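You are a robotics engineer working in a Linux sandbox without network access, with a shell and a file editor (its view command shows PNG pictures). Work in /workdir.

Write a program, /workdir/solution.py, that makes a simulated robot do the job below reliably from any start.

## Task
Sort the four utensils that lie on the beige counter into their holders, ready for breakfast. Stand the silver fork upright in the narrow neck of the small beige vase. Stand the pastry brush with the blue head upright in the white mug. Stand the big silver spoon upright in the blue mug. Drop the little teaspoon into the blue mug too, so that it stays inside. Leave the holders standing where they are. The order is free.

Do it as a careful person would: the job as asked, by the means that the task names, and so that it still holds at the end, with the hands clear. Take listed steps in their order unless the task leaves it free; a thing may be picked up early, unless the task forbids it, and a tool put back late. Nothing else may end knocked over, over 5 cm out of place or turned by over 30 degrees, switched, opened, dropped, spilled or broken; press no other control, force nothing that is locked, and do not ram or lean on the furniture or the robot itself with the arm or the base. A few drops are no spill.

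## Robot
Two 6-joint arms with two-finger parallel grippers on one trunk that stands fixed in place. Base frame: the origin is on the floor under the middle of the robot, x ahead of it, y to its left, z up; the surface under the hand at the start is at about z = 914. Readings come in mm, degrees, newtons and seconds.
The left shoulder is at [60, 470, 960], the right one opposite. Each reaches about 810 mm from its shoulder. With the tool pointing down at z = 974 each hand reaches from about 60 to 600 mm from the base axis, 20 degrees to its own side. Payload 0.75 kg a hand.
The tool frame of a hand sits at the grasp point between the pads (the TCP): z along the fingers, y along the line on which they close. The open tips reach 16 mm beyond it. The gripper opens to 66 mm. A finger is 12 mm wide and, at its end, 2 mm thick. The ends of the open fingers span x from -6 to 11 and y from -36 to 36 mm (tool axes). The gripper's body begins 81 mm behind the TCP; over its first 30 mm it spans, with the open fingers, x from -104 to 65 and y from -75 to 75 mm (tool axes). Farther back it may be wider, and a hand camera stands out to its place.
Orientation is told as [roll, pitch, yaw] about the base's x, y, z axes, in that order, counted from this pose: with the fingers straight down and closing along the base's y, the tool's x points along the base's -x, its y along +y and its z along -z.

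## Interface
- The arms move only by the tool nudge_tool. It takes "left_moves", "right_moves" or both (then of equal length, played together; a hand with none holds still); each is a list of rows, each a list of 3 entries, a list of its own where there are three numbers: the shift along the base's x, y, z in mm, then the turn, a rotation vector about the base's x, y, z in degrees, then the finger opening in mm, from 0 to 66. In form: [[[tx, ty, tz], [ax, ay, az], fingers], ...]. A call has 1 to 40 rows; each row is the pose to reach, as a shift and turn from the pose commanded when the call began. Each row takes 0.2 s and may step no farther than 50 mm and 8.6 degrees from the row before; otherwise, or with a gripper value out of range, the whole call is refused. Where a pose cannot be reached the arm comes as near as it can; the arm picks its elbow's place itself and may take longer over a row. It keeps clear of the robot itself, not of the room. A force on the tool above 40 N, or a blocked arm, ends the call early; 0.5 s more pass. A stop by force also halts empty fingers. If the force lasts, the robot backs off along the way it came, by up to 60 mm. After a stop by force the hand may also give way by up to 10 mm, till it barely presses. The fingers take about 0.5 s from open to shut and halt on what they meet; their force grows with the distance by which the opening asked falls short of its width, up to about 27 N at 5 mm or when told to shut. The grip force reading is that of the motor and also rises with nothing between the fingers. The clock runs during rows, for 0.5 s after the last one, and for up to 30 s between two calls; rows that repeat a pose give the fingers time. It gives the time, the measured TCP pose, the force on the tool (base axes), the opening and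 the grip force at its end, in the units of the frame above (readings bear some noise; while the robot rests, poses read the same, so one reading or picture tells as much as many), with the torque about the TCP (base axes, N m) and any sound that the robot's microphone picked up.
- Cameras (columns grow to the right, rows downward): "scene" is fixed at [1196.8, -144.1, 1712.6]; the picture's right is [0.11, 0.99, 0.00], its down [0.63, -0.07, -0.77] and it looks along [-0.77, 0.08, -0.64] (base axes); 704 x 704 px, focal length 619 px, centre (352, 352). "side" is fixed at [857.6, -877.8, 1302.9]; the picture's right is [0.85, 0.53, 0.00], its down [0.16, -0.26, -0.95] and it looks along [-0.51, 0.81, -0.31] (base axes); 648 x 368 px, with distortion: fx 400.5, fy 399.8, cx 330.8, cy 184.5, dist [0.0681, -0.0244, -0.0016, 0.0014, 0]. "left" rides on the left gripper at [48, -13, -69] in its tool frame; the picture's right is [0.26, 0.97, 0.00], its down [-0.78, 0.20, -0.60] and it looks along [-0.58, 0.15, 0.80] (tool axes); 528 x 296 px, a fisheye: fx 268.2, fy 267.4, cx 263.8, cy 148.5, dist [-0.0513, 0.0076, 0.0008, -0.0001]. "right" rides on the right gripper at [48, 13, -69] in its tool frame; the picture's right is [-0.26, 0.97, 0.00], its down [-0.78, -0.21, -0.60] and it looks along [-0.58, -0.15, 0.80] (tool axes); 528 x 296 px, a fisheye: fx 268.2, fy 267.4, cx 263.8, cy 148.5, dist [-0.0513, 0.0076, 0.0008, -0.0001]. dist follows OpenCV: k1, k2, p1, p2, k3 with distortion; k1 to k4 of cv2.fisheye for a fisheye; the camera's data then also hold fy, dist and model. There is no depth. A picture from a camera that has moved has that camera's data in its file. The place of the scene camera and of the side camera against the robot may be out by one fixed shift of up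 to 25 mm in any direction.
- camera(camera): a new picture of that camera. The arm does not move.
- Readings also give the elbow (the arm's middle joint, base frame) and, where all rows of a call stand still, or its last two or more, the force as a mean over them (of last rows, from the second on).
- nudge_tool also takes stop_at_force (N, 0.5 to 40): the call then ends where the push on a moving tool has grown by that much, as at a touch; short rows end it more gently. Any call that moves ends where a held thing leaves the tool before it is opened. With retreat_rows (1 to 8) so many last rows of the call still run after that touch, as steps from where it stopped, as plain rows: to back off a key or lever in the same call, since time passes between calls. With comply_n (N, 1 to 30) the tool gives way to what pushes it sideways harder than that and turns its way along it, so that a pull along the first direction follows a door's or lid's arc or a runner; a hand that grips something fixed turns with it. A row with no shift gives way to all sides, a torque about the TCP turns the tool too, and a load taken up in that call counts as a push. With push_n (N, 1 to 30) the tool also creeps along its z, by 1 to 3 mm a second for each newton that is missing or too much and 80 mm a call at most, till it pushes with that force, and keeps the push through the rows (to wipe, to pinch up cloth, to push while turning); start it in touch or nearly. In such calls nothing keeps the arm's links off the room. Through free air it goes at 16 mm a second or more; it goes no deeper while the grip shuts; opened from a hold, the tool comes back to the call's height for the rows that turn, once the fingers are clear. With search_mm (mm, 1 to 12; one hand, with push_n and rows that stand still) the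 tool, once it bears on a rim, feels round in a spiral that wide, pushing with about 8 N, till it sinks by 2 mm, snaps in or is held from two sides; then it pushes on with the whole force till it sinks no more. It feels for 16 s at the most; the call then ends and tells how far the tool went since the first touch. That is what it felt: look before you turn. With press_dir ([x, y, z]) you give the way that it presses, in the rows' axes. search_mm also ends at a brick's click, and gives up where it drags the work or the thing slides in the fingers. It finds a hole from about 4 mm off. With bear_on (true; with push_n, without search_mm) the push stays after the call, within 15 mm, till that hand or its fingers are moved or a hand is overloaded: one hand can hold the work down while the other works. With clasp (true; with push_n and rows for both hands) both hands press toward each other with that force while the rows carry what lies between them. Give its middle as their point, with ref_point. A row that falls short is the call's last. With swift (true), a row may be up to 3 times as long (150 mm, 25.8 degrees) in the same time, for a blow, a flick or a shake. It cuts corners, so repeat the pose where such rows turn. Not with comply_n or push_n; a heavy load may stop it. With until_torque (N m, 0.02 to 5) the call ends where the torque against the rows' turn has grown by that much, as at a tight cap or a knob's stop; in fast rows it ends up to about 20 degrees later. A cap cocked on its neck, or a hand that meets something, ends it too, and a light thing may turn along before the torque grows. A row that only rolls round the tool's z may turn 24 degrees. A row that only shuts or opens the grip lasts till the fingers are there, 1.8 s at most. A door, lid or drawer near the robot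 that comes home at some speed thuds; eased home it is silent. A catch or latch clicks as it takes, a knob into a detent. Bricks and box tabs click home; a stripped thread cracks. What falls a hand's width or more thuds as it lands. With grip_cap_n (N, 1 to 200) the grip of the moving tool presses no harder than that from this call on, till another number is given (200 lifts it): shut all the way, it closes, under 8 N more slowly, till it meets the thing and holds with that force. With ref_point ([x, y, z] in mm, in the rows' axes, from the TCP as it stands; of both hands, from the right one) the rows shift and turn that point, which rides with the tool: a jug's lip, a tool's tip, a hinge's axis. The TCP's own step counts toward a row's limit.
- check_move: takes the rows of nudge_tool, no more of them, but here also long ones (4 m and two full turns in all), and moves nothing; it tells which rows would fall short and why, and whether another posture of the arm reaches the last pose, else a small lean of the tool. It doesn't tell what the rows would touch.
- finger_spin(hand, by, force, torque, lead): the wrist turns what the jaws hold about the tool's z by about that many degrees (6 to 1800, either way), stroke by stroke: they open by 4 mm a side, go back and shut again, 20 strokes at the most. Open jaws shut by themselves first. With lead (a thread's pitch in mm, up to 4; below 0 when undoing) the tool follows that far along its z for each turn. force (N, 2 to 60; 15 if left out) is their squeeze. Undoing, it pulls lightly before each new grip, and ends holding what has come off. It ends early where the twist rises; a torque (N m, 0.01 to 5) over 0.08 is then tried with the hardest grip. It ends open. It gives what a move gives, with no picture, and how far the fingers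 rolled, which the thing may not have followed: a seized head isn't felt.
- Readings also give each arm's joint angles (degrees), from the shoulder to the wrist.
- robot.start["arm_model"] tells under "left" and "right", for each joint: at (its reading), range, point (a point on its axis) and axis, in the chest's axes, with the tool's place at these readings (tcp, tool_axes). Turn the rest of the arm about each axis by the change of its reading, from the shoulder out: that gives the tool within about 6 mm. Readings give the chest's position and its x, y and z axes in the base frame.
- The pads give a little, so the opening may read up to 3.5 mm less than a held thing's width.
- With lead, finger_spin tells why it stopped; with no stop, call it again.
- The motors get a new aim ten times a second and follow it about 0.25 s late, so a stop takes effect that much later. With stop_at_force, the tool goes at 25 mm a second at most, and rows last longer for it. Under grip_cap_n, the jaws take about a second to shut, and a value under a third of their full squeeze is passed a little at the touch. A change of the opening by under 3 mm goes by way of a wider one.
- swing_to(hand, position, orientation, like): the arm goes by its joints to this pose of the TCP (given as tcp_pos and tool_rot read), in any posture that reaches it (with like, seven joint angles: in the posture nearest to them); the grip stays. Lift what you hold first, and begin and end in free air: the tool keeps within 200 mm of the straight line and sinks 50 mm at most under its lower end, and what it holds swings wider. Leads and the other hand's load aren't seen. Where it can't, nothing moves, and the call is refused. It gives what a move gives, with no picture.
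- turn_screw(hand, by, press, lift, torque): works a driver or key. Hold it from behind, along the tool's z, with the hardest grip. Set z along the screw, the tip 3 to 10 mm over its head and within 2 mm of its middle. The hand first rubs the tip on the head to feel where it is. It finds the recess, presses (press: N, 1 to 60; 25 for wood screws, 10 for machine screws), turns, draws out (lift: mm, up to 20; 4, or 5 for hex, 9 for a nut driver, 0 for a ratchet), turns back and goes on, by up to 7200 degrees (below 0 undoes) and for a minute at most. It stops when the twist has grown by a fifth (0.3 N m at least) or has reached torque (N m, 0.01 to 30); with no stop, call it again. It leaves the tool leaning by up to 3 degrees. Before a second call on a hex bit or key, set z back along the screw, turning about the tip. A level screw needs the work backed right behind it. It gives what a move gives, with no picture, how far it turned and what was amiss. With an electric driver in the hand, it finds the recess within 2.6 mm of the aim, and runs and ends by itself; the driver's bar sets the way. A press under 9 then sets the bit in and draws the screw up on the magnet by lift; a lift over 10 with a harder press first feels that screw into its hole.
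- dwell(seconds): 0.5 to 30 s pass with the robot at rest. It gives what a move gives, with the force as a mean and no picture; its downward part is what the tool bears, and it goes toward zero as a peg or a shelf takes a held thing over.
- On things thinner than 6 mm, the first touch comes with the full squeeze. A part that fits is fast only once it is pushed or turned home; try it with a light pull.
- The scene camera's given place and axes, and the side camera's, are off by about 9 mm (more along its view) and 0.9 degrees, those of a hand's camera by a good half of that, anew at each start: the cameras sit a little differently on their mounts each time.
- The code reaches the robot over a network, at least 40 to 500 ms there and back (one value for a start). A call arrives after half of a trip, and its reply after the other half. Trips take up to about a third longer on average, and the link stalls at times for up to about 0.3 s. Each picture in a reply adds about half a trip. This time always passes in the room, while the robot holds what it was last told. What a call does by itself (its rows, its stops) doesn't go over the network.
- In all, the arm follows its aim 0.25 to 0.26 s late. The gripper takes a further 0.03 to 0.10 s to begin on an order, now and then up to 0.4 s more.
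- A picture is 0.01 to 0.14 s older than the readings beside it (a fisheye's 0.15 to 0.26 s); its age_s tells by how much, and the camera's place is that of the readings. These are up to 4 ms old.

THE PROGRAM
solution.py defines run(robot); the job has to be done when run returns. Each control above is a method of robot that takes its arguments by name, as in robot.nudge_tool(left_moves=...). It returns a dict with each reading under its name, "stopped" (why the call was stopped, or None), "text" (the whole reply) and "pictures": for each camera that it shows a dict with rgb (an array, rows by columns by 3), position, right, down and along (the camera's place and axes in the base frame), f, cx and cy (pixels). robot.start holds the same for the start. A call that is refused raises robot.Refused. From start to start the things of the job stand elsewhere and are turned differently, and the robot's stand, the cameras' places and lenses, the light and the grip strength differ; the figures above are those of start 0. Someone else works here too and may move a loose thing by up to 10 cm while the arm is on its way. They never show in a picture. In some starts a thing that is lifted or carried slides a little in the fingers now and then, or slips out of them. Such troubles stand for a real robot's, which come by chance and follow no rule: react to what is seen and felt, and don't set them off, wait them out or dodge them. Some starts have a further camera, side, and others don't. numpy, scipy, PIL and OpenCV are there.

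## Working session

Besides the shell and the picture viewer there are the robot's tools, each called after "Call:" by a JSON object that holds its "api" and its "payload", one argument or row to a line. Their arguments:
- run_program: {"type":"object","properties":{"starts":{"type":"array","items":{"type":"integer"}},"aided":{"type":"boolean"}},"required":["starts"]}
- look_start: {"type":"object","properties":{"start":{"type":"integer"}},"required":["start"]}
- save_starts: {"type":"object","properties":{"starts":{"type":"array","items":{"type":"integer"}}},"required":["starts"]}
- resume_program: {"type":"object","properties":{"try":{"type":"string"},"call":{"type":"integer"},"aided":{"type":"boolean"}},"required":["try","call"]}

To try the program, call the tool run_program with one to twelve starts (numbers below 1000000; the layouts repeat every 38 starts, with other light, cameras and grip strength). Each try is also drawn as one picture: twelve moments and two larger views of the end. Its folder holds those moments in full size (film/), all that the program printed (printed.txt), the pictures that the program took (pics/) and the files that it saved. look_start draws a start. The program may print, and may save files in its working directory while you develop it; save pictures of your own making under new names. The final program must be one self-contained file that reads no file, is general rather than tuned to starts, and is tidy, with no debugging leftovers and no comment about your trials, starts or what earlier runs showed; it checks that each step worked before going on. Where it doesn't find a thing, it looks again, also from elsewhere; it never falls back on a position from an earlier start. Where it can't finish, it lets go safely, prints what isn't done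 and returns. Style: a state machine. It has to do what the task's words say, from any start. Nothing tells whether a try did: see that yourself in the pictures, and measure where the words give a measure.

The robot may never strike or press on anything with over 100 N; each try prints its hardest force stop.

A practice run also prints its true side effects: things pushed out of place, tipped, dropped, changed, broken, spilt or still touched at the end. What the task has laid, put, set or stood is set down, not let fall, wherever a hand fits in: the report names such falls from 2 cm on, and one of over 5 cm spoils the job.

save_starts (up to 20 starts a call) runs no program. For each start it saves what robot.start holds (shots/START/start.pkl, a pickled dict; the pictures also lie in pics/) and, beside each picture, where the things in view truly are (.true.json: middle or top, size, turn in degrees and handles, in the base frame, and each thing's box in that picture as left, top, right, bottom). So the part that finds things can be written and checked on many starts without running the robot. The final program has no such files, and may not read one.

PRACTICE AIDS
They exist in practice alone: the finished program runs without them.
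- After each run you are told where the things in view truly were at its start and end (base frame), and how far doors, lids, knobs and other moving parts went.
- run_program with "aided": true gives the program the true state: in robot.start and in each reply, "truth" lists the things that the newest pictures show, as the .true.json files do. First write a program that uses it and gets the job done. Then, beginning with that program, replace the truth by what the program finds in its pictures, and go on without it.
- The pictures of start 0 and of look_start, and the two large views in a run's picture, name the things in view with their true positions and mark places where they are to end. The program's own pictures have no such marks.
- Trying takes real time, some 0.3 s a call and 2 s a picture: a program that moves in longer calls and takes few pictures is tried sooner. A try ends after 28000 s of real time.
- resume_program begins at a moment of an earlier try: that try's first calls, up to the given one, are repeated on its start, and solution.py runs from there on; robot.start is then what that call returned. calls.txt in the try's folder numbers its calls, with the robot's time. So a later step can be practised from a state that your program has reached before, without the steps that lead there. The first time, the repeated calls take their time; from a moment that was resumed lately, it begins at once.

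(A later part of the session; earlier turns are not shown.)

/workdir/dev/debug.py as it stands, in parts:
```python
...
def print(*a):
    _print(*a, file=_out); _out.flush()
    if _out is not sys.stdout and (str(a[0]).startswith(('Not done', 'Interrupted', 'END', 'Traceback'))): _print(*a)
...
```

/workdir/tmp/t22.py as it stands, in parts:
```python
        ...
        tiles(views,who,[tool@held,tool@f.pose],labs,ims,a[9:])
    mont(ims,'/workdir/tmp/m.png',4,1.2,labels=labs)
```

```bash
cd /workdir && sed -n 85,118p runs/015_start228/calls.txt | cut -c1-260; echo; cat src/f_body.py
```

```text
85 211.3 s camera
86 211.5 s camera
87 215.4 s nudge_tool
88 216.6 s nudge_tool
89 217.8 s nudge_tool
90 219.0 s nudge_tool
91 220.2 s nudge_tool
92 221.8 s nudge_tool
93 223.4 s nudge_tool
94 225.9 s nudge_tool
95 226.0 s camera
96 226.1 s camera
97 226.2 s camera
98 235.6 s nudge_tool
99 243.1 s nudge_tool
100 243.2 s camera
101 243.3 s camera
102 249.0 s nudge_tool
103 249.1 s camera
104 249.2 s camera
105 251.5 s nudge_tool
106 252.7 s nudge_tool
107 254.1 s nudge_tool
108 255.9 s nudge_tool
109 257.9 s nudge_tool
110 259.9 s nudge_tool
111 262.1 s nudge_tool
112 263.9 s nudge_tool
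113 271.6 s nudge_tool
114 277.1 s nudge_tool
115 277.1 s camera
116 277.3 s camera
117 282.9 s nudge_tool
118 283.0 s camera



# -------------------------------------------------------------------- motion

# Each joint sags by its load and sticks by its friction: (per metre of lever, fixed), in degrees.
SAG = np.array([[0.0, 1.2, 0.0, 4.0, 2.5, 0.0], [0.0, 0.0, 0.35, 0.0, 0.0, 0.0]])
FRICTION = np.array([[0.0, 0.5, 0.0, 1.8, 0.0, 0.0], [0.15, 0.47, 0.4, 0.1, 0.2, 0.17]])
MOST_TRIM = 1.3
SHOULDER_STIFFNESS = 1.9e5  # N mm per radian


def lag(hand, q, sense):
    """How far the soft joints rest from their command, after a move in the given sense."""
    elbow, wrist, forearm = arm_joints(hand, q)
    hand_lever = 110 * forward(hand, q).R[..., 2]
    weight = np.cross(hand_lever, -UP)
    levers = np.zeros(q.shape)
    levers[..., 1] = ((elbow + 2 * wrist + hand_lever - 3 * SHOULDER[hand]) * heading(q[..., 0])).sum(-1)
    levers[..., 3] = (weight * forearm[..., 0]).sum(-1)
    levers[..., 4] = (weight * (forearm @ about(0, q[..., 3]))[..., 1]).sum(-1)
    levers /= 1000
    return SAG[0] * levers + SAG[1] - sense * (FRICTION[0] * abs(levers) + FRICTION[1])


def row_sizes(poses, step, angle):
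    """The steps between poses, in units of the longest that is allowed."""
    turned = norm(turn_vector(poses.R[1:] @ np.swapaxes(poses.R[:-1], -1, -2)))
    return np.maximum(norm(np.diff(poses.p, axis=0)) / step, turned / angle)


class Arm:
    """One arm's command, and what is known of how its joints follow it."""

    def __init__(self, hand, reading):
        self.hand, self.opening, self.full_squeeze = hand, WIDE, np.inf
        self.reset(reading)

    def reset(self, reading):
        self.q = inverse(self.hand, read_pose(reading, self.hand))
        self.sense, self.trim, self.glides = np.zeros(6), np.zeros(6), 0
        self.command = forward(self.hand, self.q - lag(self.hand, self.q, 0.0))

    def rows(self, aims, step):
        """Commands that take the joints through the aims, slowly at the ends of each leg."""
        here, rows = self.q, [inverse(self.hand, self.command)]
        for aim in aims:
            need = max(20 * row_sizes(forward(self.hand, np.linspace(here, aim, 21)), step, 7.0).max(),
                       abs(aim - here).max() / 9)
            count = int(need) + (3 if need > 1 else 1)
            speed = np.minimum(np.minimum(np.arange(count), np.arange(count)[::-1]) + 1, 3)
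            q = here + (np.cumsum(speed) / speed.sum())[:, None] * (aim - here)
            self.sense = np.where(abs(aim - here) > 0.15, np.sign(aim - here), self.sense)
            rows.extend(q - lag(self.hand, q, self.sense) - self.trim)
            here = aim
        counts = row_sizes(forward(self.hand, np.array(rows)), 42.0, 7.8).astype(int) + 1
        return np.concatenate([np.linspace(a, b, count + 1)[1:] for a, b, count in zip(rows, rows[1:], counts)])

    def surprise(self):
        return self.q - inverse(self.hand, self.command) - lag(self.hand, self.q, self.sense)

    def learn_trim(self):
        self.trim = np.where(self.sense != 0, np.clip(self.surprise(), -MOST_TRIM, MOST_TRIM), self.trim)

    def learn_command(self):
        """The command is known only by reckoning; a long move in free air shows where it really is."""
        self.glides += 1
        gain = max(0.8 / self.glides, 0.15)
        self.command = forward(self.hand, inverse(self.hand, self.command) + gain * self.surprise())
        self.learn_trim()


class Body:
    """The robot's arms and cameras, with all poses corrected by the calibration."""

    def __init__(self, robot):
        self.robot, self.reading = robot, robot.start
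        self.calibration = Calibration(robot.start)
        self.arms = {hand: Arm(hand, robot.start) for hand in HANDS}

    def joints(self, hand):
        return self.arms[hand].q + self.calibration.offsets(hand)

    def tool(self, hand):
        return forward(hand, self.joints(hand))

    def width(self, hand):
        return self.reading[f"{hand}_grip_width"]

    def squeeze(self, hand):
        return self.reading[f"{hand}_grip_force"]

    def holds(self, hand):
        """A thing that lies flat between the pads shows only in the grip's force."""
        arm = self.arms[hand]
        return arm.opening == 0 and (self.width(hand) > 0.8 or self.squeeze(hand) > 0.86 * arm.full_squeeze)

    def balls(self, hand):
        return robot_balls(hand, self.joints(hand), hand_balls(self.width(hand)))

    def view(self, camera, picture):
        view = View(camera, picture)
        view.robot = np.concatenate([self.balls(hand) for hand in HANDS if hand != camera])
        if camera in HANDS:
            view.joints = inverse(camera, view.stated @ self.calibration.mount[camera].inverse())
        view.pose = self.calibration.camera_pose(view)
        return view

    def look(self, *cameras):
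        return [self.view(camera, self.robot.camera(camera=camera)["pictures"][camera]) for camera in cameras]

    def learn(self, views):
        """Improve the calibration by these views, and bring their poses up to date."""
        for view in views:
            if view.name in HANDS:
                self.calibration.learn(view)
        for view in views:
            view.pose = self.calibration.camera_pose(view)

    def play(self, rows):
        """Send each arm through its rows of commanded joint angles, and let it come to rest."""
        arms = [self.arms[hand] for hand in rows]
        count, done = max(map(len, rows.values())) + 2, 0
        poses = {hand: forward(hand, q[np.minimum(np.arange(count), len(q) - 1)]) for hand, q in rows.items()}
        while done < count:
            turns = {arm.hand: turn_vector(poses[arm.hand].R[done:done + 40] @ arm.command.R.T) for arm in arms}
            length = min(int(np.argmax(np.r_[norm(turned) > 165, True])) for turned in turns.values())
            moves = {f"{arm.hand}_moves": [[(p - arm.command.p).tolist(), turned.tolist(), arm.opening] for p, turned
                                           in zip(poses[arm.hand].p[done:], turns[arm.hand][:length])] for arm in arms}
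            try:
                self.reading = self.robot.nudge_tool(**moves)
            except self.robot.Refused as refusal:
                raise Halted(f"refused: {refusal}")
            done += length
            for hand, arm in self.arms.items():
                arm.q = inverse(hand, read_pose(self.reading, hand))
                arm.command = poses[hand][done - 1] if hand in rows else arm.command
            if self.reading["stopped"] or any(norm(forward(arm.hand, arm.q).p - arm.command.p) > 80 for arm in arms):
                for arm in arms:
                    arm.reset(self.reading)
                    if "left the tool" in str(self.reading["stopped"]):
                        arm.full_squeeze = np.inf
                raise Halted(self.reading["stopped"] or "the arm fell short")

    def glide(self, ways):
        """Move through free air, each hand by way of its list of joint angles."""
        far = [hand for hand, way in ways.items() if abs(way[-1] - self.joints(hand)).max() > 20]
        for hand in far:
            self.arms[hand].trim = np.zeros(6)
        self.play({hand: self.arms[hand].rows(way - self.calibration.offsets(hand), 34.0)
                   for hand, way in ways.items()})
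        for hand in far:
            self.arms[hand].learn_command()

    def nudge(self, hand, pose):
        """A short, slow move that may end in touch with something."""
        q = inverse(hand, pose)
        if (np.maximum(LOWEST - q, q - HIGHEST) > 9).any() or norm(forward(hand, q).p - pose.p) > 1:
            raise Halted("a pose is out of reach")
        if abs(q - self.joints(hand)).max() > 42:
            raise Halted("a short move would swing the arm")
        self.play({hand: self.arms[hand].rows([q - self.calibration.offsets(hand)], 12.0)})

    def reach(self, hand, pose, tolerance, tries):
        """A short move in free air, repeated till the tool is within the tolerance (a degree counts as a mm)."""
        for _ in range(tries):
            tool = self.tool(hand)
            if norm(tool.p - pose.p) + norm(turn_vector(tool.R @ pose.R.T)) < tolerance:
                break
            self.nudge(hand, pose)
            self.arms[hand].learn_trim()

    def touch_down(self, hand, pose, press=0.0):
        """Come down on a pose by the shoulder alone, while friction keeps the other joints on aim; press in newtons."""
        arm, lever = self.arms[hand], norm((pose.p - SHOULDER[hand])[:2])
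        per_mm = np.array([0.0, -np.degrees(1 / lever), 0.0, 0.0, 0.0, 0.0])
        self.reach(hand, forward(hand, inverse(hand, pose) + 14 * per_mm), 2.5, 3)
        for height in (5.0, -2.0 - press * lever ** 2 / SHOULDER_STIFFNESS):
            arm.sense = np.zeros(6)
            self.play({hand: arm.rows([arm.q + (pose.p[2] + height - self.tool(hand).p[2]) * per_mm], 12.0)})
            if height > 0:
                arm.learn_trim()

    def relax(self, hand):
        """Stop pressing on anything."""
        arm = self.arms[hand]
        arm.sense = np.zeros(6)
        self.play({hand: arm.rows([arm.q], 12.0)})

    def grip(self, hand, opening):
        arm = self.arms[hand]
        arm.opening = opening
        self.play({hand: np.tile(inverse(hand, arm.command), (2, 1))})
        if self.width(hand) > 0.8:
            arm.full_squeeze = np.inf if opening else self.squeeze(hand)
```

```bash
cd /workdir && cat src/c_shapes.py
```

```text
# -------------------------------------------------------------------- shapes

def ring(radius, height=0.0, count=24):
    return radius * heading(np.linspace(0, 360, count + 1)) + height * UP


def pieces(line, step):
    """Cuts a line of points into even pieces: their two ends, as an array (2, n, 3)."""
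    run = np.r_[0, np.cumsum(norm(np.diff(line, axis=0)))]
    cuts = np.linspace(0, run[-1], max(2, round(run[-1] / step) + 1))
    points = np.stack([np.interp(cuts, run, line[:, k]) for k in range(3)], -1)
    return np.stack([points[:-1], points[1:]])


class Holder:
    """A round thing that stands on the counter.

    Its rim has the radii `lips`, its profile lists (height, radius), and posts (radius, height) enclose it.
    Inside, it has a floor of some thickness, and `depth` above that floor it is `bore` in radius.
    """

    def __init__(self, height, lips, profile, posts, floor=0.0, depth=0.0, bore=0.0):
        self.height, self.lips, self.posts = height, lips, posts
        self.floor, self.depth, self.bore = floor, depth, bore
        self.profile = np.array(profile, float)
        self.radius = self.profile[:, 1].max()
        self.rim = np.concatenate([pieces(ring(radius, self.height, 48), 7.0) for radius in lips], 1)
        self.body = np.concatenate([ring(radius, height) for height, radius in profile])

    def outline(self, view, place):
        """Pieces of the rim and of the body's silhouette, about the foot's middle."""
        hull = cv2.convexHull(view.project(place + self.body).astype(np.float32), returnPoints=False).ravel()
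        sides = pieces(self.body[np.r_[hull, hull[0]]], 7.0)
        return np.concatenate([self.rim, sides[:, sides[..., 2].max(0) < self.profile[-1, 0] - 1]], 1)


class Utensil:
    """A flat thing with its foot (the end that goes in first) at the origin, its length along x and its face toward z.

    Its sections list (distance from the foot, half width, height when it lies face up, depth of the bowl).
    It is held at the distance `neck`, and can rest on the counter rolled about its length by one of `rests`.
    Its stances in the holder list (lean, roll, cost), see `leaning`.
    """

    def __init__(self, sections, thickness, neck, rests, holder, stances):
        self.sections, self.thickness, self.rests = np.array(sections, float), thickness, np.array(rests, float)
        self.neck, self.holder, self.stances = neck, holder, stances
        s, width, height, belly = self.sections.T
        self.length, edge = s[-1], np.c_[s, width, height]
        self.edge = pieces(np.concatenate([edge, edge[::-1] * [1, -1, 1], edge[:1]]), 6.0)
        self.belly = np.interp(self.edge[..., 0], s, belly)
        self.skin = np.concatenate([self.edge[0], self.spine(s) - belly[:, None] * UP])
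        stations = np.linspace(5, self.length - 8, 14)
        self.balls = np.c_[self.spine(stations), np.clip(self.half_width(stations), 5, 16)]

    def spine(self, s):
        s = np.asarray(s, float)
        return np.stack([s, np.zeros_like(s), np.interp(s, self.sections[:, 0], self.sections[:, 2])], -1)

    def half_width(self, s):
        return np.interp(s, self.sections[:, 0], self.sections[:, 1])

    def outline(self, view, pose):
        """Pieces of the silhouette, in the utensil's own axes."""
        _, aside, up = (view.pose.p - pose.point(self.spine(self.length / 2))) @ pose.R
        s, y, z = np.moveaxis(self.edge, -1, 0)
        lift = -np.sign(y.sum(0) * aside * up)
        wide, deep = abs(y * up) + 1e-6, self.belly * abs(aside) * (lift < 0)
        both = np.hypot(wide, deep)
        return np.stack([s, y * wide / both, z + lift * self.thickness / 2 - self.belly * deep / both], -1)


FORK = np.array([(0, 3, 1.5, 0), (5, 5.3, 1.5, 0), (25, 5.3, 1.8, 0), (60, 4, 6, 0), (95, 2.4, 11.5, 0),
                 (112, 2.7, 12.5, 0), (123, 5.5, 11, 0), (134, 10.5, 7.5, 0), (147, 12.5, 3, 0), (161, 12.5, 3, 0),
                 (178, 12, 10, 0), (195, 11, 21, 0)])
BRUSH = np.array([(0, 3, 4, 0), (3, 7, 4, 0), (9, 8.2, 4, 0), (60, 7.3, 4.5, 0), (90, 7.7, 4.5, 0), (120, 9.5, 4.5, 0),
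                  (147, 13, 5, 0), (147.1, 17, 5.5, 0), (206, 17.5, 5.5, 0)])
SPOON = np.array([(0, 3.3, 14.5, 0), (6, 11, 14.5, 5), (17, 16.5, 14, 10), (32, 19.3, 13.5, 12), (46, 17, 13.5, 10),
                  (55, 12, 14.5, 6), (61, 4.7, 15.5, 1), (68, 2.5, 18, 0), (89, 2.4, 15.5, 0), (129, 4.2, 7, 0),
                  (164, 5, 1.8, 0), (184, 5.5, 1.5, 0), (189, 2.5, 1.5, 0)])
UTENSILS = {
    "fork": Utensil(FORK, 2.5, 106.0, (0, 180, 100, -100), "vase", [(7, 0, 0), (7, 180, 0.5), (7, 90, 2), (7, 270, 2)]),
    "brush": Utensil(BRUSH, 8.0, 124.0, (0, 90), "white mug", [(7, 0, 0), (7, 180, 0), (7, 90, 0.5), (7, 270, 0.5)]),
    "spoon": Utensil(SPOON, 2.5, 130.0, (0, 180), "blue mug", [(14, 0, 0), (9, 180, 10)]),
    "teaspoon": Utensil(0.74 * SPOON, 2.0, 103.0, (0, 180), "blue mug",
                        [(15, 0, 0), (13, 90, 1), (13, 180, 1), (13, 270, 1)]),
}
MUG = Holder(95.0, (34.5, 38.0), [(0, 34), (5, 37.5), (95, 38)], [(39, 95)], 6.0, 89.0, 34.0)
HANDLE = np.array([(46, 0, 80, 9), (62, 0, 75, 9), (70, 0, 58, 9), (66, 0, 40, 9), (50, 0, 24, 9)], float)
HOLDERS = {
    "timer": Holder(50.0, (30.0,), [(0, 27), (5, 30), (50, 30)], [(32, 63)]),
    "blue mug": MUG,
    "white mug": MUG,
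    "vase": Holder(91.0, (17.0, 19.0), [(0, 20), (8, 26.5), (17, 30), (27, 31.3), (42, 28), (58, 22), (70, 16)],
                   [(31, 55), (20, 91)], 4.5, 72.0, 12.5),
}


def leaning(name, place, stance, gap=0.0, rise=0.0):
    """Poses of a utensil that leans in its holder, `gap` from the wall and with its foot `rise` over the floor.

    A stance is (azimuth of the lean, lean, roll); at a roll of 0 the utensil's face is toward the wall.
    """
    shape = UTENSILS[name]
    holder, (azimuth, lean, roll) = HOLDERS[shape.holder], stance[:3]
    foot = shape.spine(0.0)
    R = about(1, lean) @ about(2, roll) @ frame(shape.spine(holder.depth) - foot, UP).T
    out, aside, up = np.moveaxis((shape.skin - foot) @ np.swapaxes(R, -1, -2), -1, 0)
    wall = np.sqrt(np.maximum(holder.bore ** 2 - aside ** 2, 0)) + 2 * np.maximum(up - max(holder.depth - rise, 30), 0)
    shift = (wall - out).min(-1) - shape.thickness / 2 - gap
    R = about(2, azimuth) @ R
    return Pose(place + (holder.floor + rise) * UP + shift[..., None] * heading(azimuth) - R @ foot, R)


# The robot as balls (x, y, z, radius) in the tool's axes; a finger's y counts from its pad.
FINGER = np.array([(0, 1, 12, 4)] + [(side * x, y, z, radius) for side in (-1, 1) for x, y, z, radius in
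                                     [(4, 3, 2, 5), (8, 6, -12, 7), (12, 9, -30, 10), (17, 12, -55, 14)]], float)
PALM = np.array([(x, y, -93, 16) for x in (-9, 9) for y in range(-62, 63, 31)]
                + [(55, 0, -85, 21), (36, 0, -97, 14), (-100, 0, -118, 28), (-78, 0, -130, 28), (-45, 0, -125, 24),
                   (0, 0, -128, 38), (0, 0, -165, 42), (0, 0, -200, 42)], float)
LINK_STEPS = np.linspace(0.0, 0.85, 6)[:, None]


def hand_balls(opening):
    finger = FINGER + [0, opening / 2, 0, 0]
    return np.concatenate([finger, finger * [1, -1, 1, 1], PALM])


def placed(pose, balls):
    centres = pose.apply(balls[:, :3])
    return np.concatenate([centres, np.broadcast_to(balls[:, 3:], centres.shape[:-1] + (1,))], -1)


def arm_balls(hand, q):
    elbow, wrist, _ = arm_joints(hand, q)
    elbow, wrist = elbow[..., None, :], wrist[..., None, :]
    centres = np.concatenate([elbow + LINK_STEPS * (wrist - elbow),
                              elbow + LINK_STEPS[1:] * (SHOULDER[hand] - elbow)], -2)
    return np.concatenate([centres, np.full(centres.shape[:-1] + (1,), 38.0)], -1)


def robot_balls(hand, q, balls_on_tool):
    return np.concatenate([placed(forward(hand, q), balls_on_tool), arm_balls(hand, q)], -2)
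```

```bash
cd /workdir && cat src/e_plan.py
```

```text
# ------------------------------------------------------------------ planning

LOWEST = np.array([-100.0, -60.0, 26.0, -166.0, 17.0, -166.0])
HIGHEST = np.array([100.0, 66.0, 150.0, 166.0, 118.0, 166.0])
HOME = np.array([0.0, -19.0, 91.0, 0.0, 108.0, 0.0])
TRUNK = (0.0, 0.0, 40.0, 2000.0)
WIDE, AJAR = 66.0, 46.0
NEVER = 1e6
CHANCES = np.random.default_rng(0)


class Halted(Exception):
    """A move could not be made, or ended early."""


@dataclass
class Table:
    """What is known of the things on the counter."""
    edge: float = 0.0
    holders: dict = field(default_factory=dict)
    handles: dict = field(default_factory=dict)
    lying: dict = field(default_factory=dict)
    standing: dict = field(default_factory=dict)

    def solids(self, *but):
        """Convex pieces that make up the holders and what stands in them."""
        solids = [place + np.r_[HOLDERS[name].body, HOLDERS[name].rim[0]]
                  for name, place in self.holders.items() if name not in but]
        for name, pose in self.standing.items():
            skin = UTENSILS[name].skin
            solids += [pose.apply(skin[abs(skin[:, 0] - middle) < 32])
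                       for middle in np.arange(80, UTENSILS[name].length + 15, 45) if name not in but]
        return solids

    def has_room(self, name, place):
        """Whether a holder could stand there, beside the others."""
        return all(norm(place - self.holders[other]) > HOLDERS[name].radius + HOLDERS[other].radius - 8
                   for other in self.holders if other != name)

    def obstacles(self, but=None, robot=()):
        posts = [TRUNK] + [(*place[:2], radius, COUNTER + top)
                           for name, place in self.holders.items() for radius, top in HOLDERS[name].posts]
        balls = [placed(Pose(self.holders[name], about(2, yaw)), HANDLE) for name, yaw in self.handles.items()]
        balls += [placed(pose, UTENSILS[name].balls)
                  for name, pose in [*self.lying.items(), *self.standing.items()] if name != but]
        return Obstacles(np.array(posts), np.concatenate(balls + list(robot) + [[[0.0, 0.0, 0.0, 0.0]]]))


@dataclass
class Obstacles:
    """Upright posts (x, y, radius, top) and balls (x, y, z, radius)."""
    posts: np.ndarray
    balls: np.ndarray

    def gap(self, balls):
        """The least distance from a set of balls (or a stack of sets) to an obstacle."""
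        flat, gaps = balls.reshape(-1, 4), []
        for some in np.array_split(flat, 1 + len(flat) // 5000):
            aside = cdist(some[:, :2], self.posts[:, :2]) - self.posts[:, 2]
            over = some[:, 2:3] - self.posts[:, 3]
            to_posts = np.hypot(np.maximum(aside, 0), np.maximum(over, 0)) + np.minimum(np.maximum(aside, over), 0)
            to_balls = cdist(some[:, :3], self.balls[:, :3]) - self.balls[:, 3]
            gaps.append(np.c_[to_posts, to_balls].min(1) - some[:, 3])
        return np.concatenate(gaps).reshape(balls.shape[:-1]).min(-1)


def headroom(balls):
    return (balls[..., 2] - balls[..., 3]).min(-1) - COUNTER


def lack(amount, wanted, least):
    """A cost that is 0 down to the wanted amount, 1 at the least and forbidding below it."""
    return np.where(amount < least, NEVER, np.clip((wanted - amount) / (wanted - least), 0, None) ** 2)


def strain(q, leeway=0.0):
    """The cost of postures near the joints' limits, the full stretch or the wrist's singularity."""
    return lack(np.minimum(q - LOWEST, HIGHEST - q).min(-1), 16.0, -leeway)


def posture_cost(hand, pose, on_tool, obstacles, wanted=25.0, least=6.0, leeway=0.0):
    """Joint angles for a stack of tool poses, and what they cost in strain and closeness."""
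    q = inverse(hand, pose)
    cost = strain(q, leeway)
    usable = cost < NEVER
    if usable.any():
        balls = np.concatenate([placed(pose[usable], on_tool), arm_balls(hand, q[usable])], -2)
        cost[usable] += 3 * lack(obstacles.gap(balls), wanted, least - leeway)
        cost[usable] += lack(headroom(balls[:, 2 * len(FINGER):]), 20.0, 5.0)
    return q, cost


def slanted(tilt, roll, facing):
    """A tool's axes in a utensil's: pointing at its face, tilted toward its foot, rolled about its length."""
    return about(0, roll) @ about(1, tilt) @ about(2, facing) @ TOOL_DOWN


def pick_poses(name, lying, options):
    """Tool poses with the fingertips on the counter, shut on the utensil."""
    shape, (station, tilt, roll, facing) = UTENSILS[name], options
    R = about(2, bearing(lying.R[:, 0])) @ slanted(tilt, roll, facing)
    spine = lying.apply(shape.spine(station))
    x, y, z = np.moveaxis(R[..., 2, :], -1, 0)
    height = 16.3 * -z + np.maximum(6.2 * x, -10.3 * x) + (shape.half_width(station) + 2) * abs(y)
    return Pose(spine + R[..., 2] * ((COUNTER + height - spine[..., 2]) / z)[..., None], R)


def above(hand, pose, height):
    """The pose raised from the counter and, higher up, drawn a little toward the shoulder."""
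    return pose.shifted(height * UP + 0.25 * max(0.0, height - 30) * unit((SHOULDER[hand] - pose.p) * [1, 1, 0]))


def pick_costs(hand, name, lying, options, obstacles, leeway=0.0):
    poses, (station, tilt, roll, _) = pick_poses(name, lying, options), options
    cost = np.max([posture_cost(hand, above(hand, poses, height), hand_balls(AJAR), obstacles, 22.0, 4.0, leeway)[1]
                   for height in (0.0, 30.0, 80.0)], axis=0)
    raised_finger = 2 * UTENSILS[name].half_width(station) * sind(roll)
    return poses, cost + (roll / 12) ** 2 + (raised_finger / 3.5) ** 2 + (tilt / 50) ** 4


def descending(name, place, stances, rise):
    """Poses of the utensil on its way into the holder, where it comes nearer to the wall as it goes down."""
    bore = HOLDERS[UTENSILS[name].holder].bore
    return leaning(name, place, stances, 1.5 + min(rise / (2.4 * bore), 1.0) * (3.5 + bore / 4), rise)


def stand_poses(name, place, held, stances, rise=0.0):
    """Tool poses that stand the utensil as it is held, and how much higher than asked the rim keeps the fingers."""
    holder, tool = HOLDERS[UTENSILS[name].holder], descending(name, place, stances, rise) @ held.inverse().spread()
    drop = np.maximum(COUNTER + holder.height + 21 - tool.p[..., 2], 0)
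    return tool.shifted(drop[..., None] * UP), drop


def hover_rise(name):
    holder = HOLDERS[UTENSILS[name].holder]
    return holder.height - holder.floor + 22.0


def withdrawn(pose, distance):
    return pose.shifted(-distance * pose.R[..., 2])


def backed_off(pose, distance):
    return pose.shifted(distance * (0.2 * UP - unit(pose.R[..., 2] * [1, 1, 0.6])))


def all_stances(name):
    return np.array([(azimuth, *stance) for azimuth in range(0, 360, 10) for stance in UTENSILS[name].stances], float).T


def stand_costs(hand, name, table, held, stances, leeway=0.0):
    """What each stance costs, for one way of holding the utensil or for a stack of them."""
    place, obstacles, top = table.holders[UTENSILS[name].holder], table.obstacles(name), hover_rise(name)
    poses, drop = stand_poses(name, place, held, stances)
    flat = Pose(poses.p.reshape(-1, 3), poses.R.reshape(-1, 3, 3))
    stages = (flat, flat.shifted(top / 2 * UP), flat.shifted(top * UP), backed_off(flat, 50.0))
    cost = np.max([posture_cost(hand, stage, hand_balls(AJAR), obstacles, 22.0, 5.0, leeway)[1] for stage in stages], 0)
    own = np.concatenate([placed(descending(name, place, stances, rise), UTENSILS[name].balls)
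                          for rise in (0, 30, 60)], 1)
    crowding = np.clip(1 - Obstacles(obstacles.posts[:1], obstacles.balls).gap(own) / 14, 0, 2) ** 2
    falling = lack(-drop, 0.0, (-40.0 if name == "teaspoon" else -13.0) - leeway)
    return cost.reshape(drop.shape) + stances[3] + crowding + falling


def least_stand_costs(hand, name, table, held):
    return stand_costs(hand, name, table, held, all_stances(name)).min(-1)


def neck_grips(name):
    """Ways to take a utensil in the air by its neck, as poses of the utensil in the tool's axes."""
    tilt, roll, facing = choices((0, 10, 20, 30, 40), (0, 180), (0, 180))
    shape = UTENSILS[name]
    return Pose(np.tile(shape.spine(shape.neck), (len(tilt), 1)), slanted(tilt, roll, facing)).inverse()


def passing_costs(giver, name, table, held):
    """What it costs the other hand to take the utensil by each of the neck grips, and to stand it."""
    grips, balls, palm = neck_grips(name), hand_balls(AJAR), 2 * len(FINGER)
    taking = placed(held.spread() @ grips.inverse(), balls)[..., None, :, :]
    gaps = norm(balls[:, None, :3] - taking[..., :3]) - balls[:, None, 3] - taking[..., 3]
    closeness = lack(gaps.min((-1, -2)), 35.0, 12.0) + lack(gaps[..., palm:, palm:].min((-1, -2)), 130.0, 50.0)
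    return least_stand_costs(OTHER[giver], name, table, grips) + 2 * closeness


@dataclass
class Pick:
    cost: float
    hand: str
    option: np.ndarray


def plan_pick(name, lying, table, detours=True, whim=0.0):
    """The best way to pick: so that the hand can stand the utensil, else hand it over, else lay it elsewhere.

    With some whim, it is one of the nearly best ways.
    """
    neck, length, obstacles = UTENSILS[name].neck, UTENSILS[name].length, table.obstacles(name)
    tilts, rolls = (0, -10, 10, -20, 20, -30, 30, -40, 40), (0, -7, 7, -13, 13, -20, 20)
    routes = [((neck - 12, neck - 6, neck), tilts, rolls,
               lambda hand, held: least_stand_costs(hand, name, table, held)),
              ((neck - 58, neck - 50), tilts, rolls,
               lambda hand, held: 4 + passing_costs(hand, name, table, held).min(-1)),
              (np.linspace(15, length - 15, 10), (*tilts, -52, 52), (*rolls, -30, 30),
               lambda hand, held: 12.0)]
    best = Pick(NEVER, "", np.zeros(4))
    for *ranges, onward in routes if detours else routes[:1]:
        options = choices(*ranges, (0, 180))
        for hand in HANDS:
            poses, cost = pick_costs(hand, name, lying, options, obstacles)
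            cost += abs(neck - options[0]) / 60 + CHANCES.uniform(0, whim, len(cost))
            few = np.argsort(cost)[:min(80, (cost < best.cost).sum())]
            if len(few):
                total = cost[few] + onward(hand, poses[few].inverse() @ lying)
                if total.min() < best.cost:
                    best = Pick(total.min(), hand, options[:, few[total.argmin()]])
        if best.cost < 4:
            break
    return best


def plan_set_down(hand, name, held, table):
    """A tool pose that lays the utensil on a free spot, if possible one from which it can be stood; and how it lies."""
    shape, obstacles, count = UTENSILS[name], table.obstacles(name), 4000
    places = CHANCES.uniform([table.edge + 110, -550, -180], [720, 550, 180], (count, 3))
    level = frame(-np.cross(np.cross(held.R[:, 0], UP), held.R[:, 0]), held.R[:, 0]).T
    postures = np.concatenate([about(1, [-40, -20, 0, 0, 0, 20, 40]) @ level, TOOL_DOWN[None]])
    R = about(2, places[:, 2]) @ CHANCES.choice(postures, count)
    places[:, 2] = bearing(R @ held.R[:, 0])
    lying = lying_at(shape, nearest_rest(shape, level @ held.R))(places)
    middle = held.point(shape.spine(shape.length / 2))
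    tool = Pose(on_counter(places[:, :2]) - R @ middle, R)
    lowest = np.minimum(headroom(placed(tool, hand_balls(10.0))),
                        (tool @ held).apply(shape.skin)[..., 2].min(1) - COUNTER)
    tool = tool.shifted((1 - lowest[:, None]) * UP)
    cost = lack(obstacles.gap(placed(lying, shape.balls)), 70.0, 20.0) + (lowest / 15) ** 2
    cost += np.max([posture_cost(hand, above(hand, tool, height), hand_balls(AJAR), obstacles)[1]
                    for height in (0, 80)], 0)
    few = [k for k in np.argsort(cost)[:12] if cost[k] < NEVER]
    if not few:
        raise Halted("there is no free spot")
    best = min(few, key=lambda k: cost[k] + min(8.0, plan_pick(name, lying[k], table, False).cost))
    return tool[best], lying[best]


def plan_handover(giver, name, held, table, now):
    """Where the giver presents the utensil, and how the other hand is to hold it."""
    taker, obstacles, count = OTHER[giver], table.obstacles(name), 60000
    grips, onward = neck_grips(name), passing_costs(giver, name, table, held)
    if onward.min() >= NEVER:
        return None
    which = CHANCES.choice(np.flatnonzero(onward < NEVER), count)
    giving = Pose(CHANCES.uniform([table.edge + 90, -200, 1080], [620, 200, 1250], (count, 3)),
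                  Rotation.random(count, random_state=CHANCES).as_matrix())
    taking = giving @ held @ grips[which].inverse()
    cost = onward[which] + strain(inverse(giver, giving)) + strain(inverse(taker, taking))
    cost += (giving.p[:, 2] - 1080) / 300 + lack(giving.p[:, 0] - table.edge, 200.0, 60.0)
    cost += abs(inverse(giver, giving) - now).sum(1) / 600
    few = np.argsort(cost)[:600]
    giving, taking, cost = giving[few], taking[few], cost[few]
    carried = np.concatenate([hand_balls(AJAR), placed(held, UTENSILS[name].balls)])
    for back in (0.0, 70.0):
        cost += posture_cost(giver, withdrawn(giving, back), carried, obstacles, 70.0, 35.0)[1]
        cost += posture_cost(taker, withdrawn(taking, back), hand_balls(AJAR), obstacles, 70.0, 35.0)[1]
    best = cost.argmin()
    return (giving[best], grips[which[few[best]]]) if cost[best] < NEVER else None


def plan_look(hand, camera_on_tool, targets, obstacles, dislike):
    """Joint angles from which the hand's camera sees the targets; dislike(direction, distance) rates viewpoints."""
    count, middle = 3000, targets.mean(0)
    azimuth, elevation, distance, roll = CHANCES.uniform([-180, 12, 200, -25], [180, 85, 520, 25], (count, 4)).T
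    outward = cosd(elevation)[:, None] * heading(azimuth) + sind(elevation)[:, None] * UP
    axes = frame(-outward, heading(azimuth + 90)) @ about(2, roll + 180 * (np.arange(count) % 2))
    camera = Pose(middle + distance[:, None] * outward, axes)
    tool = camera @ camera_on_tool.inverse()
    cost = dislike(outward, distance) + strain(inverse(hand, tool))
    few = np.argsort(cost)[:300]
    q, closeness = posture_cost(hand, tool[few], hand_balls(WIDE), obstacles, 80.0, 40.0)
    cost = cost[few] + closeness + lack(headroom(placed(tool[few], hand_balls(WIDE))), 90.0, 50.0)
    for target in targets:
        line = target + unit(camera.p[few] - target)[:, None] * np.linspace(50, distance[few], 20).T[..., None]
        cost += 1.5 * (obstacles.gap(np.concatenate([line, np.zeros_like(line[..., :1])], -1)) < 3)
    return q[cost.argmin()] if cost.min() < NEVER else None


def plan_path(hand, start, goal, on_tool, obstacles, edge):
    """Joint angles to pass through on a clear way; None if there is none.

    It prefers the hand to be beyond x = edge, and higher than the holders, since those may be moved unseen.
    """
    ends = np.array([start, goal])
    tools = forward(hand, ends)
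    inward = unit((SHOULDER[hand] - tools.p) * [1, 1, 0])
    nodes = [ends] + [inverse(hand, tools.shifted(up * UP + back * inward))
                      for up in (0, 50, 110, 180) for back in (0, 60, 150) if up or back]
    scatter = CHANCES.normal([0, -15, 0, 0, 0, 0], [12, 15, 20, 20, 20, 20], (40, 6))
    nodes = np.concatenate(nodes + [start + CHANCES.uniform(0, 1, (40, 1)) * (goal - start) + scatter])
    nodes = nodes[(strain(nodes) < NEVER) | (np.arange(len(nodes)) < 2)]

    def gaps_and_heights(q):
        balls = robot_balls(hand, q, on_tool)
        return np.minimum(obstacles.gap(balls), headroom(balls)), headroom(balls[:, :len(on_tool)])

    def trouble(a, b):
        q = np.linspace(a, b, 8 + int(abs(b - a) @ [0.5, 0.5, 0.4, 0.15, 0.2, 0.1]))
        places, (gaps, heights) = forward(hand, q).p, gaps_and_heights(q)
        allowed = (end_gaps - 2 + 0.3 * cdist(places, tools.p)).min(1)
        if (gaps < np.minimum(allowed - 12, 10)).any():
            return NEVER
        wanted_heights = np.minimum((end_heights + 0.5 * cdist(places, tools.p)).min(1), MUG.height + 15)
        shortfalls = [25 * (np.minimum(allowed, 45) - gaps), 4 * (wanted_heights - heights), 2 * (edge - places[:, 0])]
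        return np.maximum(shortfalls, 0).max(1).sum()

    (end_gaps, end_heights), tried = gaps_and_heights(ends), set()
    lengths = 25 + norm((nodes[:, None] - nodes) * [3, 3, 2, 1, 1, 0.7])
    while True:
        total, before = dijkstra(lengths, indices=0, return_predecessors=True)
        if total[1] >= NEVER:
            return None
        way = [1]
        while way[0]:
            way.insert(0, before[way[0]])
        untried = [leg for leg in zip(way, way[1:]) if leg not in tried]
        if not untried:
            return nodes[way[1:]]
        for a, b in untried:
            lengths[a, b] = lengths[b, a] = lengths[a, b] + trouble(nodes[a], nodes[b])
            tried |= {(a, b), (b, a)}
```

```bash
cd /workdir && cat tmp/lib.py | head -70; cat dev/debug.py; ls runs/015_start258/pics | grep png | tr '\n' ' '
```

```text
import glob, pickle, sys, json, time, os
sys.path.insert(0,'/workdir/tmp')
for _f in sorted(glob.glob('/workdir/src/[a-z]_*.py')): exec(compile(open(_f).read(),_f,'exec'))
from mont import mont
np.set_printoptions(suppress=True,linewidth=200,precision=2)
def things(T):
    o={}; mugs=sorted([t for t in T if t['name']=='mug'],key=lambda t:t['centre'][1])
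    for t in T:
        if 'size' not in t: continue
        d=heading(t['yaw']); c=np.array(t['centre']); n=t['name']
        if n=='mug': n='white mug' if t is mugs[0] else 'blue mug'; c=c-18.3*d
        o[{'small vase':'vase','pastry brush':'brush'}.get(n,n)]=dict(c=c,d=d,yaw=t['yaw'],size=t['size'],raw=t)
    return o
def make_views(L,cal):
    views=[]; last=L[0][2]
    for n,k,r in L:
        if 'right_tcp_pos' in r: last=r
        for name,p in r.get('pictures',{}).items():
            if name=='side': continue
            v=View(name,p); v.q={h:inverse(h,read_pose(last,h)) for h in HANDS}; v.truth=r.get('truth'); v.grip={h:last[h+'_grip_width'] for h in HANDS}
            if name in HANDS: v.joints=v.q[name]=inverse(name,v.stated@cal.mount[name].inverse())
            views.append(v)
    return views
def settle(cal,views):
    for v in views:
        v.pose=cal.camera_pose(v); v.cache={}
        v.robot=np.concatenate([robot_balls(h,v.q[h]+cal.offsets(h),hand_balls(v.grip[h])) for h in HANDS if h!=v.name])
def cached(run):
    if isinstance(run,int):
        start=pickle.load(open(f'/workdir/shots/{run}/start.pkl','rb')); L=[('start',{},start)]
        start['truth']=json.load(open(f'/workdir/shots/{run}/pics/000_scene.true.json'))['things']
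    else: L=pickle.load(open(f'/workdir/runs/{run}/log.pkl','rb')); start=L[0][2]
    cal=Calibration(start); views=make_views(L,cal); f=f'/workdir/tmp/cal_{run}.pkl'
    cal.scene=[v for v in views if v.name=='scene'][0]
    if not os.path.exists(f):
        cal.set_reference(cal.scene)
        for v in views:
            if v.name in HANDS: cal.learn(v)
        pickle.dump((cal.errors,None),open(f,'wb'))
    cal.errors=pickle.load(open(f,'rb'))[0]; settle(cal,views)
    return cal,views,start
def bgr(v): return np.ascontiguousarray(v.rgb[...,::-1])
def draw(im,v,pts,col=(0,255,0),S=1):
    for u in v.project(pts.reshape(-1,3)): 
        if abs(u).max()<3000: cv2.circle(im,(int((u[0]+.5)*S),int((u[1]+.5)*S)),1,col,-1)
def true_table(T):
    O=things(T); t=Table()
    for n,o in O.items():
        if n in HOLDERS:
            t.holders[n]=on_counter(o['c'][:2])
            if 'mug' in n: t.handles[n]=o['yaw']
        else: t.lying[n]=lying_at(UTENSILS[n],False)(np.r_[o['c'][:2],o['yaw']+180*('spoon' in n)])
    return t
def shot_truth(i): return json.load(open(f'/workdir/shots/{i}/pics/000_scene.true.json'))['things']
def load(run):
    L=pickle.load(open(f'/workdir/runs/{run}/log.pkl','rb'))
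    n=0; out=[]
    for name,k,r in L:
        if name not in ('start','state','held','standing','played','note'): n+=1
        out.append((n,name,k,r))
    return out
def rgb_of(p):
    return cv2.imdecode(p['rgb'],1) if p['rgb'].ndim<3 else p['rgb']
def views_at(run_or_L,calls):
    """views of the given camera calls, posed with the calibration of the state then"""
    L=load(run_or_L) if isinstance(run_or_L,str) else run_or_L
    cal=Calibration(L[0][3]); last=L[0][3]; out=[]
    nxt={}
    for n,name,k,r in L:
        if name=='state' and n<=max(calls): cal.errors=k['errors']; st=k


# ===== practice only =====
import sys, pickle, time, traceback, os
np.set_printoptions(suppress=True, linewidth=200, precision=1)
LOG = []
_out = open('debug.txt', 'w') if 'DRY' not in globals() else sys.stdout; _print = print
def print(*a):
    _print(*a, file=_out); _out.flush()
    if _out is not sys.stdout and (str(a[0]).startswith(('Not done', 'Interrupted', 'END', 'Traceback'))): _print(*a)
def _things(T):
    o = {}; mugs = sorted([t for t in T if t['name'] == 'mug'], key=lambda t: t['centre'][1])
    for t in T:
        if 'size' in t: o[{'small vase': 'vase', 'pastry brush': 'brush'}.get(t['name'], t['name'])] = t
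    return o
class Proxy:
    def __init__(s, r):
        s.r = r; s.start = r.start; s.Refused = r.Refused; LOG.append(('start', {}, r.start)); s.n = 0; s.truth = r.start.get('truth')
    def __getattr__(s, name):
        def call(**k):
            r = getattr(s.r, name)(**k); s.n += 1
            q = {a: b for a, b in r.items() if a != 'pictures'}
            q['pictures'] = {c: {**p, 'rgb': cv2.imencode('.png', np.ascontiguousarray(p['rgb']))[1]} for c, p in r.get('pictures', {}).items()}
            LOG.append((name, k, q))
            if r.get('truth'): s.truth = r['truth']
            if r.get('stopped'): print('   [%d] STOPPED' % s.n, r['stopped'])
            return r
        return call
def _wrap(cls, name, after=None, before=None):
    f = getattr(cls, name) if not isinstance(cls, dict) else cls[name]
    def g(*a, **k):
        if before: before(*a, **k)
        r = f(*a, **k)
        if after: after(r, *a, **k)
        return r
    g.__name__ = name
    if isinstance(cls, dict): cls[name] = g
    else: setattr(cls, name, g)
T0 = time.time(); JOB = [None]
def _n(): return JOB[0].body.robot.n
def _pp(P): return (P.p.copy(), P.R.copy())
def _enter(state):
    def before(job):
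        JOB[0] = job
        print('[%d] t=%.0f real=%.0f cpu=%.0f %s %s %s %s' % (_n(), job.body.reading['time'], time.time() - T0, time.process_time(), state.upper(), job.name, job.hand, job.option if state in ('approach', 'grasp') else job.stances.get(job.name)))
        LOG.append(('state', dict(state=state, name=job.name, hand=job.hand, option=job.option, held=job.held and _pp(job.held), errors=job.body.calibration.errors.copy(),
                                  holders=dict(job.table.holders), handles=dict(job.table.handles), edge=job.table.edge, lying={n: _pp(p) for n, p in job.table.lying.items()},
                                  standing={n: _pp(p) for n, p in job.table.standing.items()}), {}))
    return before
for _s in ('survey choose inspect search approach grasp route hand_over set_down carry watch aim lower release verify recover report review give_up').split():
    if hasattr(Job, _s): _wrap(Job, _s, before=_enter(_s))
def _truth(name, pose):
    T = JOB[0].body.robot.truth
    t = _things(T).get(name) if T else None
    if not t: return ''
    c = pose.apply(UTENSILS[name].edge[0]); c = pose.point((UTENSILS[name].edge[0].min(0) + UTENSILS[name].edge[0].max(0)) / 2)
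    d = unit(np.array(t['centre']) - t['handles'][0])
    return ' | vs truth dc %s z %s/%s tilt %s yaw %s (%.0f,%.0f)' % (c - t['centre'], np.array([f(pose.apply(UTENSILS[name].edge[0])[:, 2]) for f in (min, max)]), t['foot_top_z'], t['tilt'], t['yaw'], np.degrees(np.arcsin(pose.R[2, 0])), bearing(pose.R[:, 0]))
def _held(r, name, views, tool, held, place, solids):
    sh = UTENSILS[name]
    print('   [%d] held q=%.2f seen=%.1f foot moved %s tcp-in-utensil %s w=%.1f%s' % (_n(), r.quality, r.seen, r.pose.p - held.p, r.pose.inverse().p, JOB[0].body.width(JOB[0].hand), _truth(name, tool @ r.pose)))
    LOG.append(('held', dict(name=name, tool=_pp(tool), held=_pp(held), found=_pp(r.pose), quality=r.quality, n=len(views), hand=JOB[0].hand), {}))
_wrap(globals(), 'fit_held', _held)
def _stand(r, name, views, place, solids, stance):
    line = unit(r.pose.R @ (UTENSILS[name].spine(UTENSILS[name].neck) - UTENSILS[name].spine(0.0)))
    print('   [%d] standing %s %s q=%.2f seen=%.1f lean %.0f az %.0f%s' % (_n(), name, stance[:3], r.quality, r.seen, np.degrees(np.arccos(line[2])), bearing(line), _truth(name, r.pose)))
    LOG.append(('standing', dict(name=name, found=_pp(r.pose), quality=r.quality, n=len(views), place=place, stance=stance), {}))
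_wrap(globals(), 'fit_standing', _stand)
_wrap(globals(), 'find_lying', lambda r, *a: [print('   [%d] found %s q=%.2f seen=%.1f at %s up %.0f%s' % (_n(), n, s.quality, s.seen, place_of(n, s.pose), s.pose.R[2, 2], _truth(n, s.pose))) for n, s in r.items()])
_wrap(globals(), 'find_holder', lambda r, n, *a: print('   [%d] found %s q=%.2f seen=%.1f at %s' % (_n(), n, r.quality, r.seen, r.pose.p[:2])))
_wrap(globals(), 'plan_pick', lambda r, n, l, t, d=True, whim=0: d and print('   plan', n, r))
_wrap(Job, 'track_holders', lambda r, job, v: print('   [%d] holders' % _n(), {n[:5]: p[:2].round().tolist() for n, p in job.table.holders.items()}, 'unseen', set(job.table.holders) - r[0] or '', 'MOVED %s %s' % (r[1], job.table.handles) if r[1] else ''))
_wrap(Body, 'learn', lambda r, b, v: print('   calib ties', len(b.calibration.ties), b.calibration.errors if len(v) > 4 else ''))
def _reach(r, b, hand, pose, *a):
    t = b.tool(hand); print('   [%d] reach %s %s err %s %.1f F %s w %.1f' % (_n(), hand[0], pose.p, t.p - pose.p, norm(turn_vector(t.R @ pose.R.T)), b.reading[hand + '_contact_force'], b.width(hand)))
_wrap(Body, 'reach', _reach)
_wrap(Body, 'touch_down', _reach)
_wrap(Body, 'nudge', lambda r, b, h, p: sys._getframe(2).f_code.co_name != 'reach' and _reach(r, b, h, p))
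def _glide(r, b, ways):
    for h, w in ways.items(): print('   [%d] glide %s vias %d to %s err %s' % (_n(), h[0], len(w) - 1, np.round(w[-1]), b.tool(h).p - forward(h, np.array(w[-1])).p))
_wrap(Body, 'glide', _glide)
_wrap(Body, 'play', lambda r, b, aims: LOG.append(('played', {h: (inverse(h, b.arms[h].command), b.arms[h].q.copy()) for h in aims}, {})))
_wrap(Body, 'grip', lambda r, b, h, *o: print('   [%d] grip %s %.0f -> %.1f/%.1f F %s z %.1f' % (_n(), h[0], o[-1], b.width(h), b.squeeze(h), b.reading[h + '_contact_force'], b.tool(h).p[2])))
_wrap(Job, 'see_lying', lambda r, job, v: print('   [%d] lying q=%.2f%s' % (_n(), r, _truth(job.name, job.table.lying[job.name]))))
_run = run
def run(robot):
    try:
        globals().get('variant', lambda r: 0)(robot)
        _run(Proxy(robot))
    except Exception:
        print(traceback.format_exc())
    finally:
        import resource; print('END real=%.0f cpu=%.0f mem=%.0f' % (time.time() - T0, time.process_time(), resource.getrusage(0).ru_maxrss / 1e3))
        pickle.dump(LOG, open('log.pkl', 'wb'))
000_left.png 000_right.png 000_scene.png 000_side.png 004_left.png 005_right.png 009_left.png 010_right.png 016_left.png 017_right.png 021_left.png 022_right.png 025_left.png 026_right.png 029_scene.png 032_scene.png 033_right.png 035_scene.png 036_right.png 047_scene.png 048_left.png 051_scene.png 052_left.png 057_scene.png 058_left.png 067_scene.png 068_left.png 069_right.png 073_scene.png 074_right.png 076_scene.png 077_right.png 090_scene.png 091_left.png 094_scene.png 095_left.png 099_scene.png 100_left.png 109_scene.png 110_left.png 111_right.png 115_scene.png 116_left.png 118_scene.png 119_left.png 129_scene.png 130_right.png 133_scene.png 134_right.png 138_scene.png 139_right.png 148_scene.png 149_left.png 150_right.png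 155_scene.png 156_left.png 158_scene.png 159_left.png 171_scene.png 172_right.png 175_scene.png 176_right.png 180_scene.png 181_right.png 190_scene.png 191_left.png 192_right.png 196_scene.png 197_left.png 198_right.png 
```

```bash
cd /workdir && cat > tmp/p2.py <<'E'
import sys,glob,cv2,numpy as np
# p2.py cols run:id,id ...
cols=int(sys.argv[1]); ims=[]
for a in sys.argv[2:]:
    run,ids=a.split(':')
    for i in ids.split(','):
        f=glob.glob(f'/workdir/runs/{run}/pics/{int(i):03d}_*.png')[0]
        im=cv2.imread(f)
        if 'scene' in f:
            im=cv2.resize(im[280:502,150:546],(528,296),interpolation=cv2.INTER_CUBIC)
        cv2.putText(im,run[4:]+' '+f.split('/')[-1][:-4],(4,16),0,0.5,(0,255,255),1)
        ims.append(im)
while len(ims)%cols: ims.append(np.zeros_like(ims[0]))
cv2.imwrite('/workdir/tmp/m.png',np.vstack([np.hstack(ims[i:i+cols]) for i in range(0,len(ims),cols)]))
E
python tmp/p2.py 3 015_start228:99,104,115,98,103,114
```

```text
(no output)
```

View /workdir/tmp/m.png

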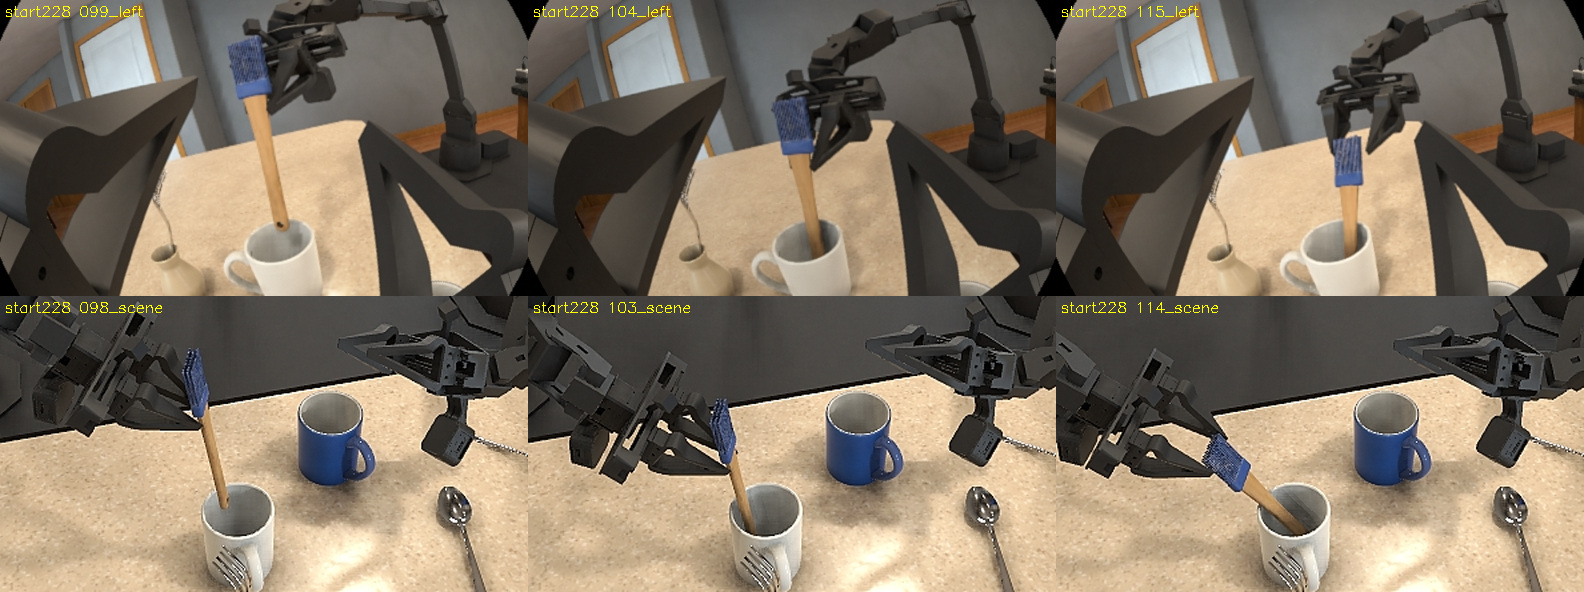

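```bash
cd /workdir && cat > dev/probe.py <<'E'
def run(robot):
    s = robot.start
    print({k: v for k, v in s.items() if k.startswith(('right_tcp', 'right_tool', 'right_contact', 'right_grip', 'time'))})
    for c in ("left", "scene", "side"):
        try:
            r = robot.camera(camera=c)
        except Exception:
            continue
        if c == "scene":
            for t in r.get("truth") or []:
                if t["name"] in ("pastry brush",):
                    print({k: t[k] for k in t if k in ("centre", "tilt", "yaw", "foot_top_z", "handles")})
E
cp dev/probe.py solution.py; sed -n 78,98p runs/015_start258/calls.txt
```

```text
78 192.6 s nudge_tool
79 192.6 s camera
80 192.8 s camera
81 195.5 s nudge_tool
82 197.5 s nudge_tool
83 199.7 s nudge_tool
84 199.8 s camera
85 199.9 s camera
86 203.7 s nudge_tool
87 204.9 s nudge_tool
88 206.1 s nudge_tool
89 207.3 s nudge_tool
90 209.3 s nudge_tool
91 210.9 s nudge_tool
92 213.3 s nudge_tool
93 213.4 s camera
94 213.5 s camera
95 213.6 s camera
96 224.4 s nudge_tool
97 228.4 s nudge_tool
98 228.5 s camera
```

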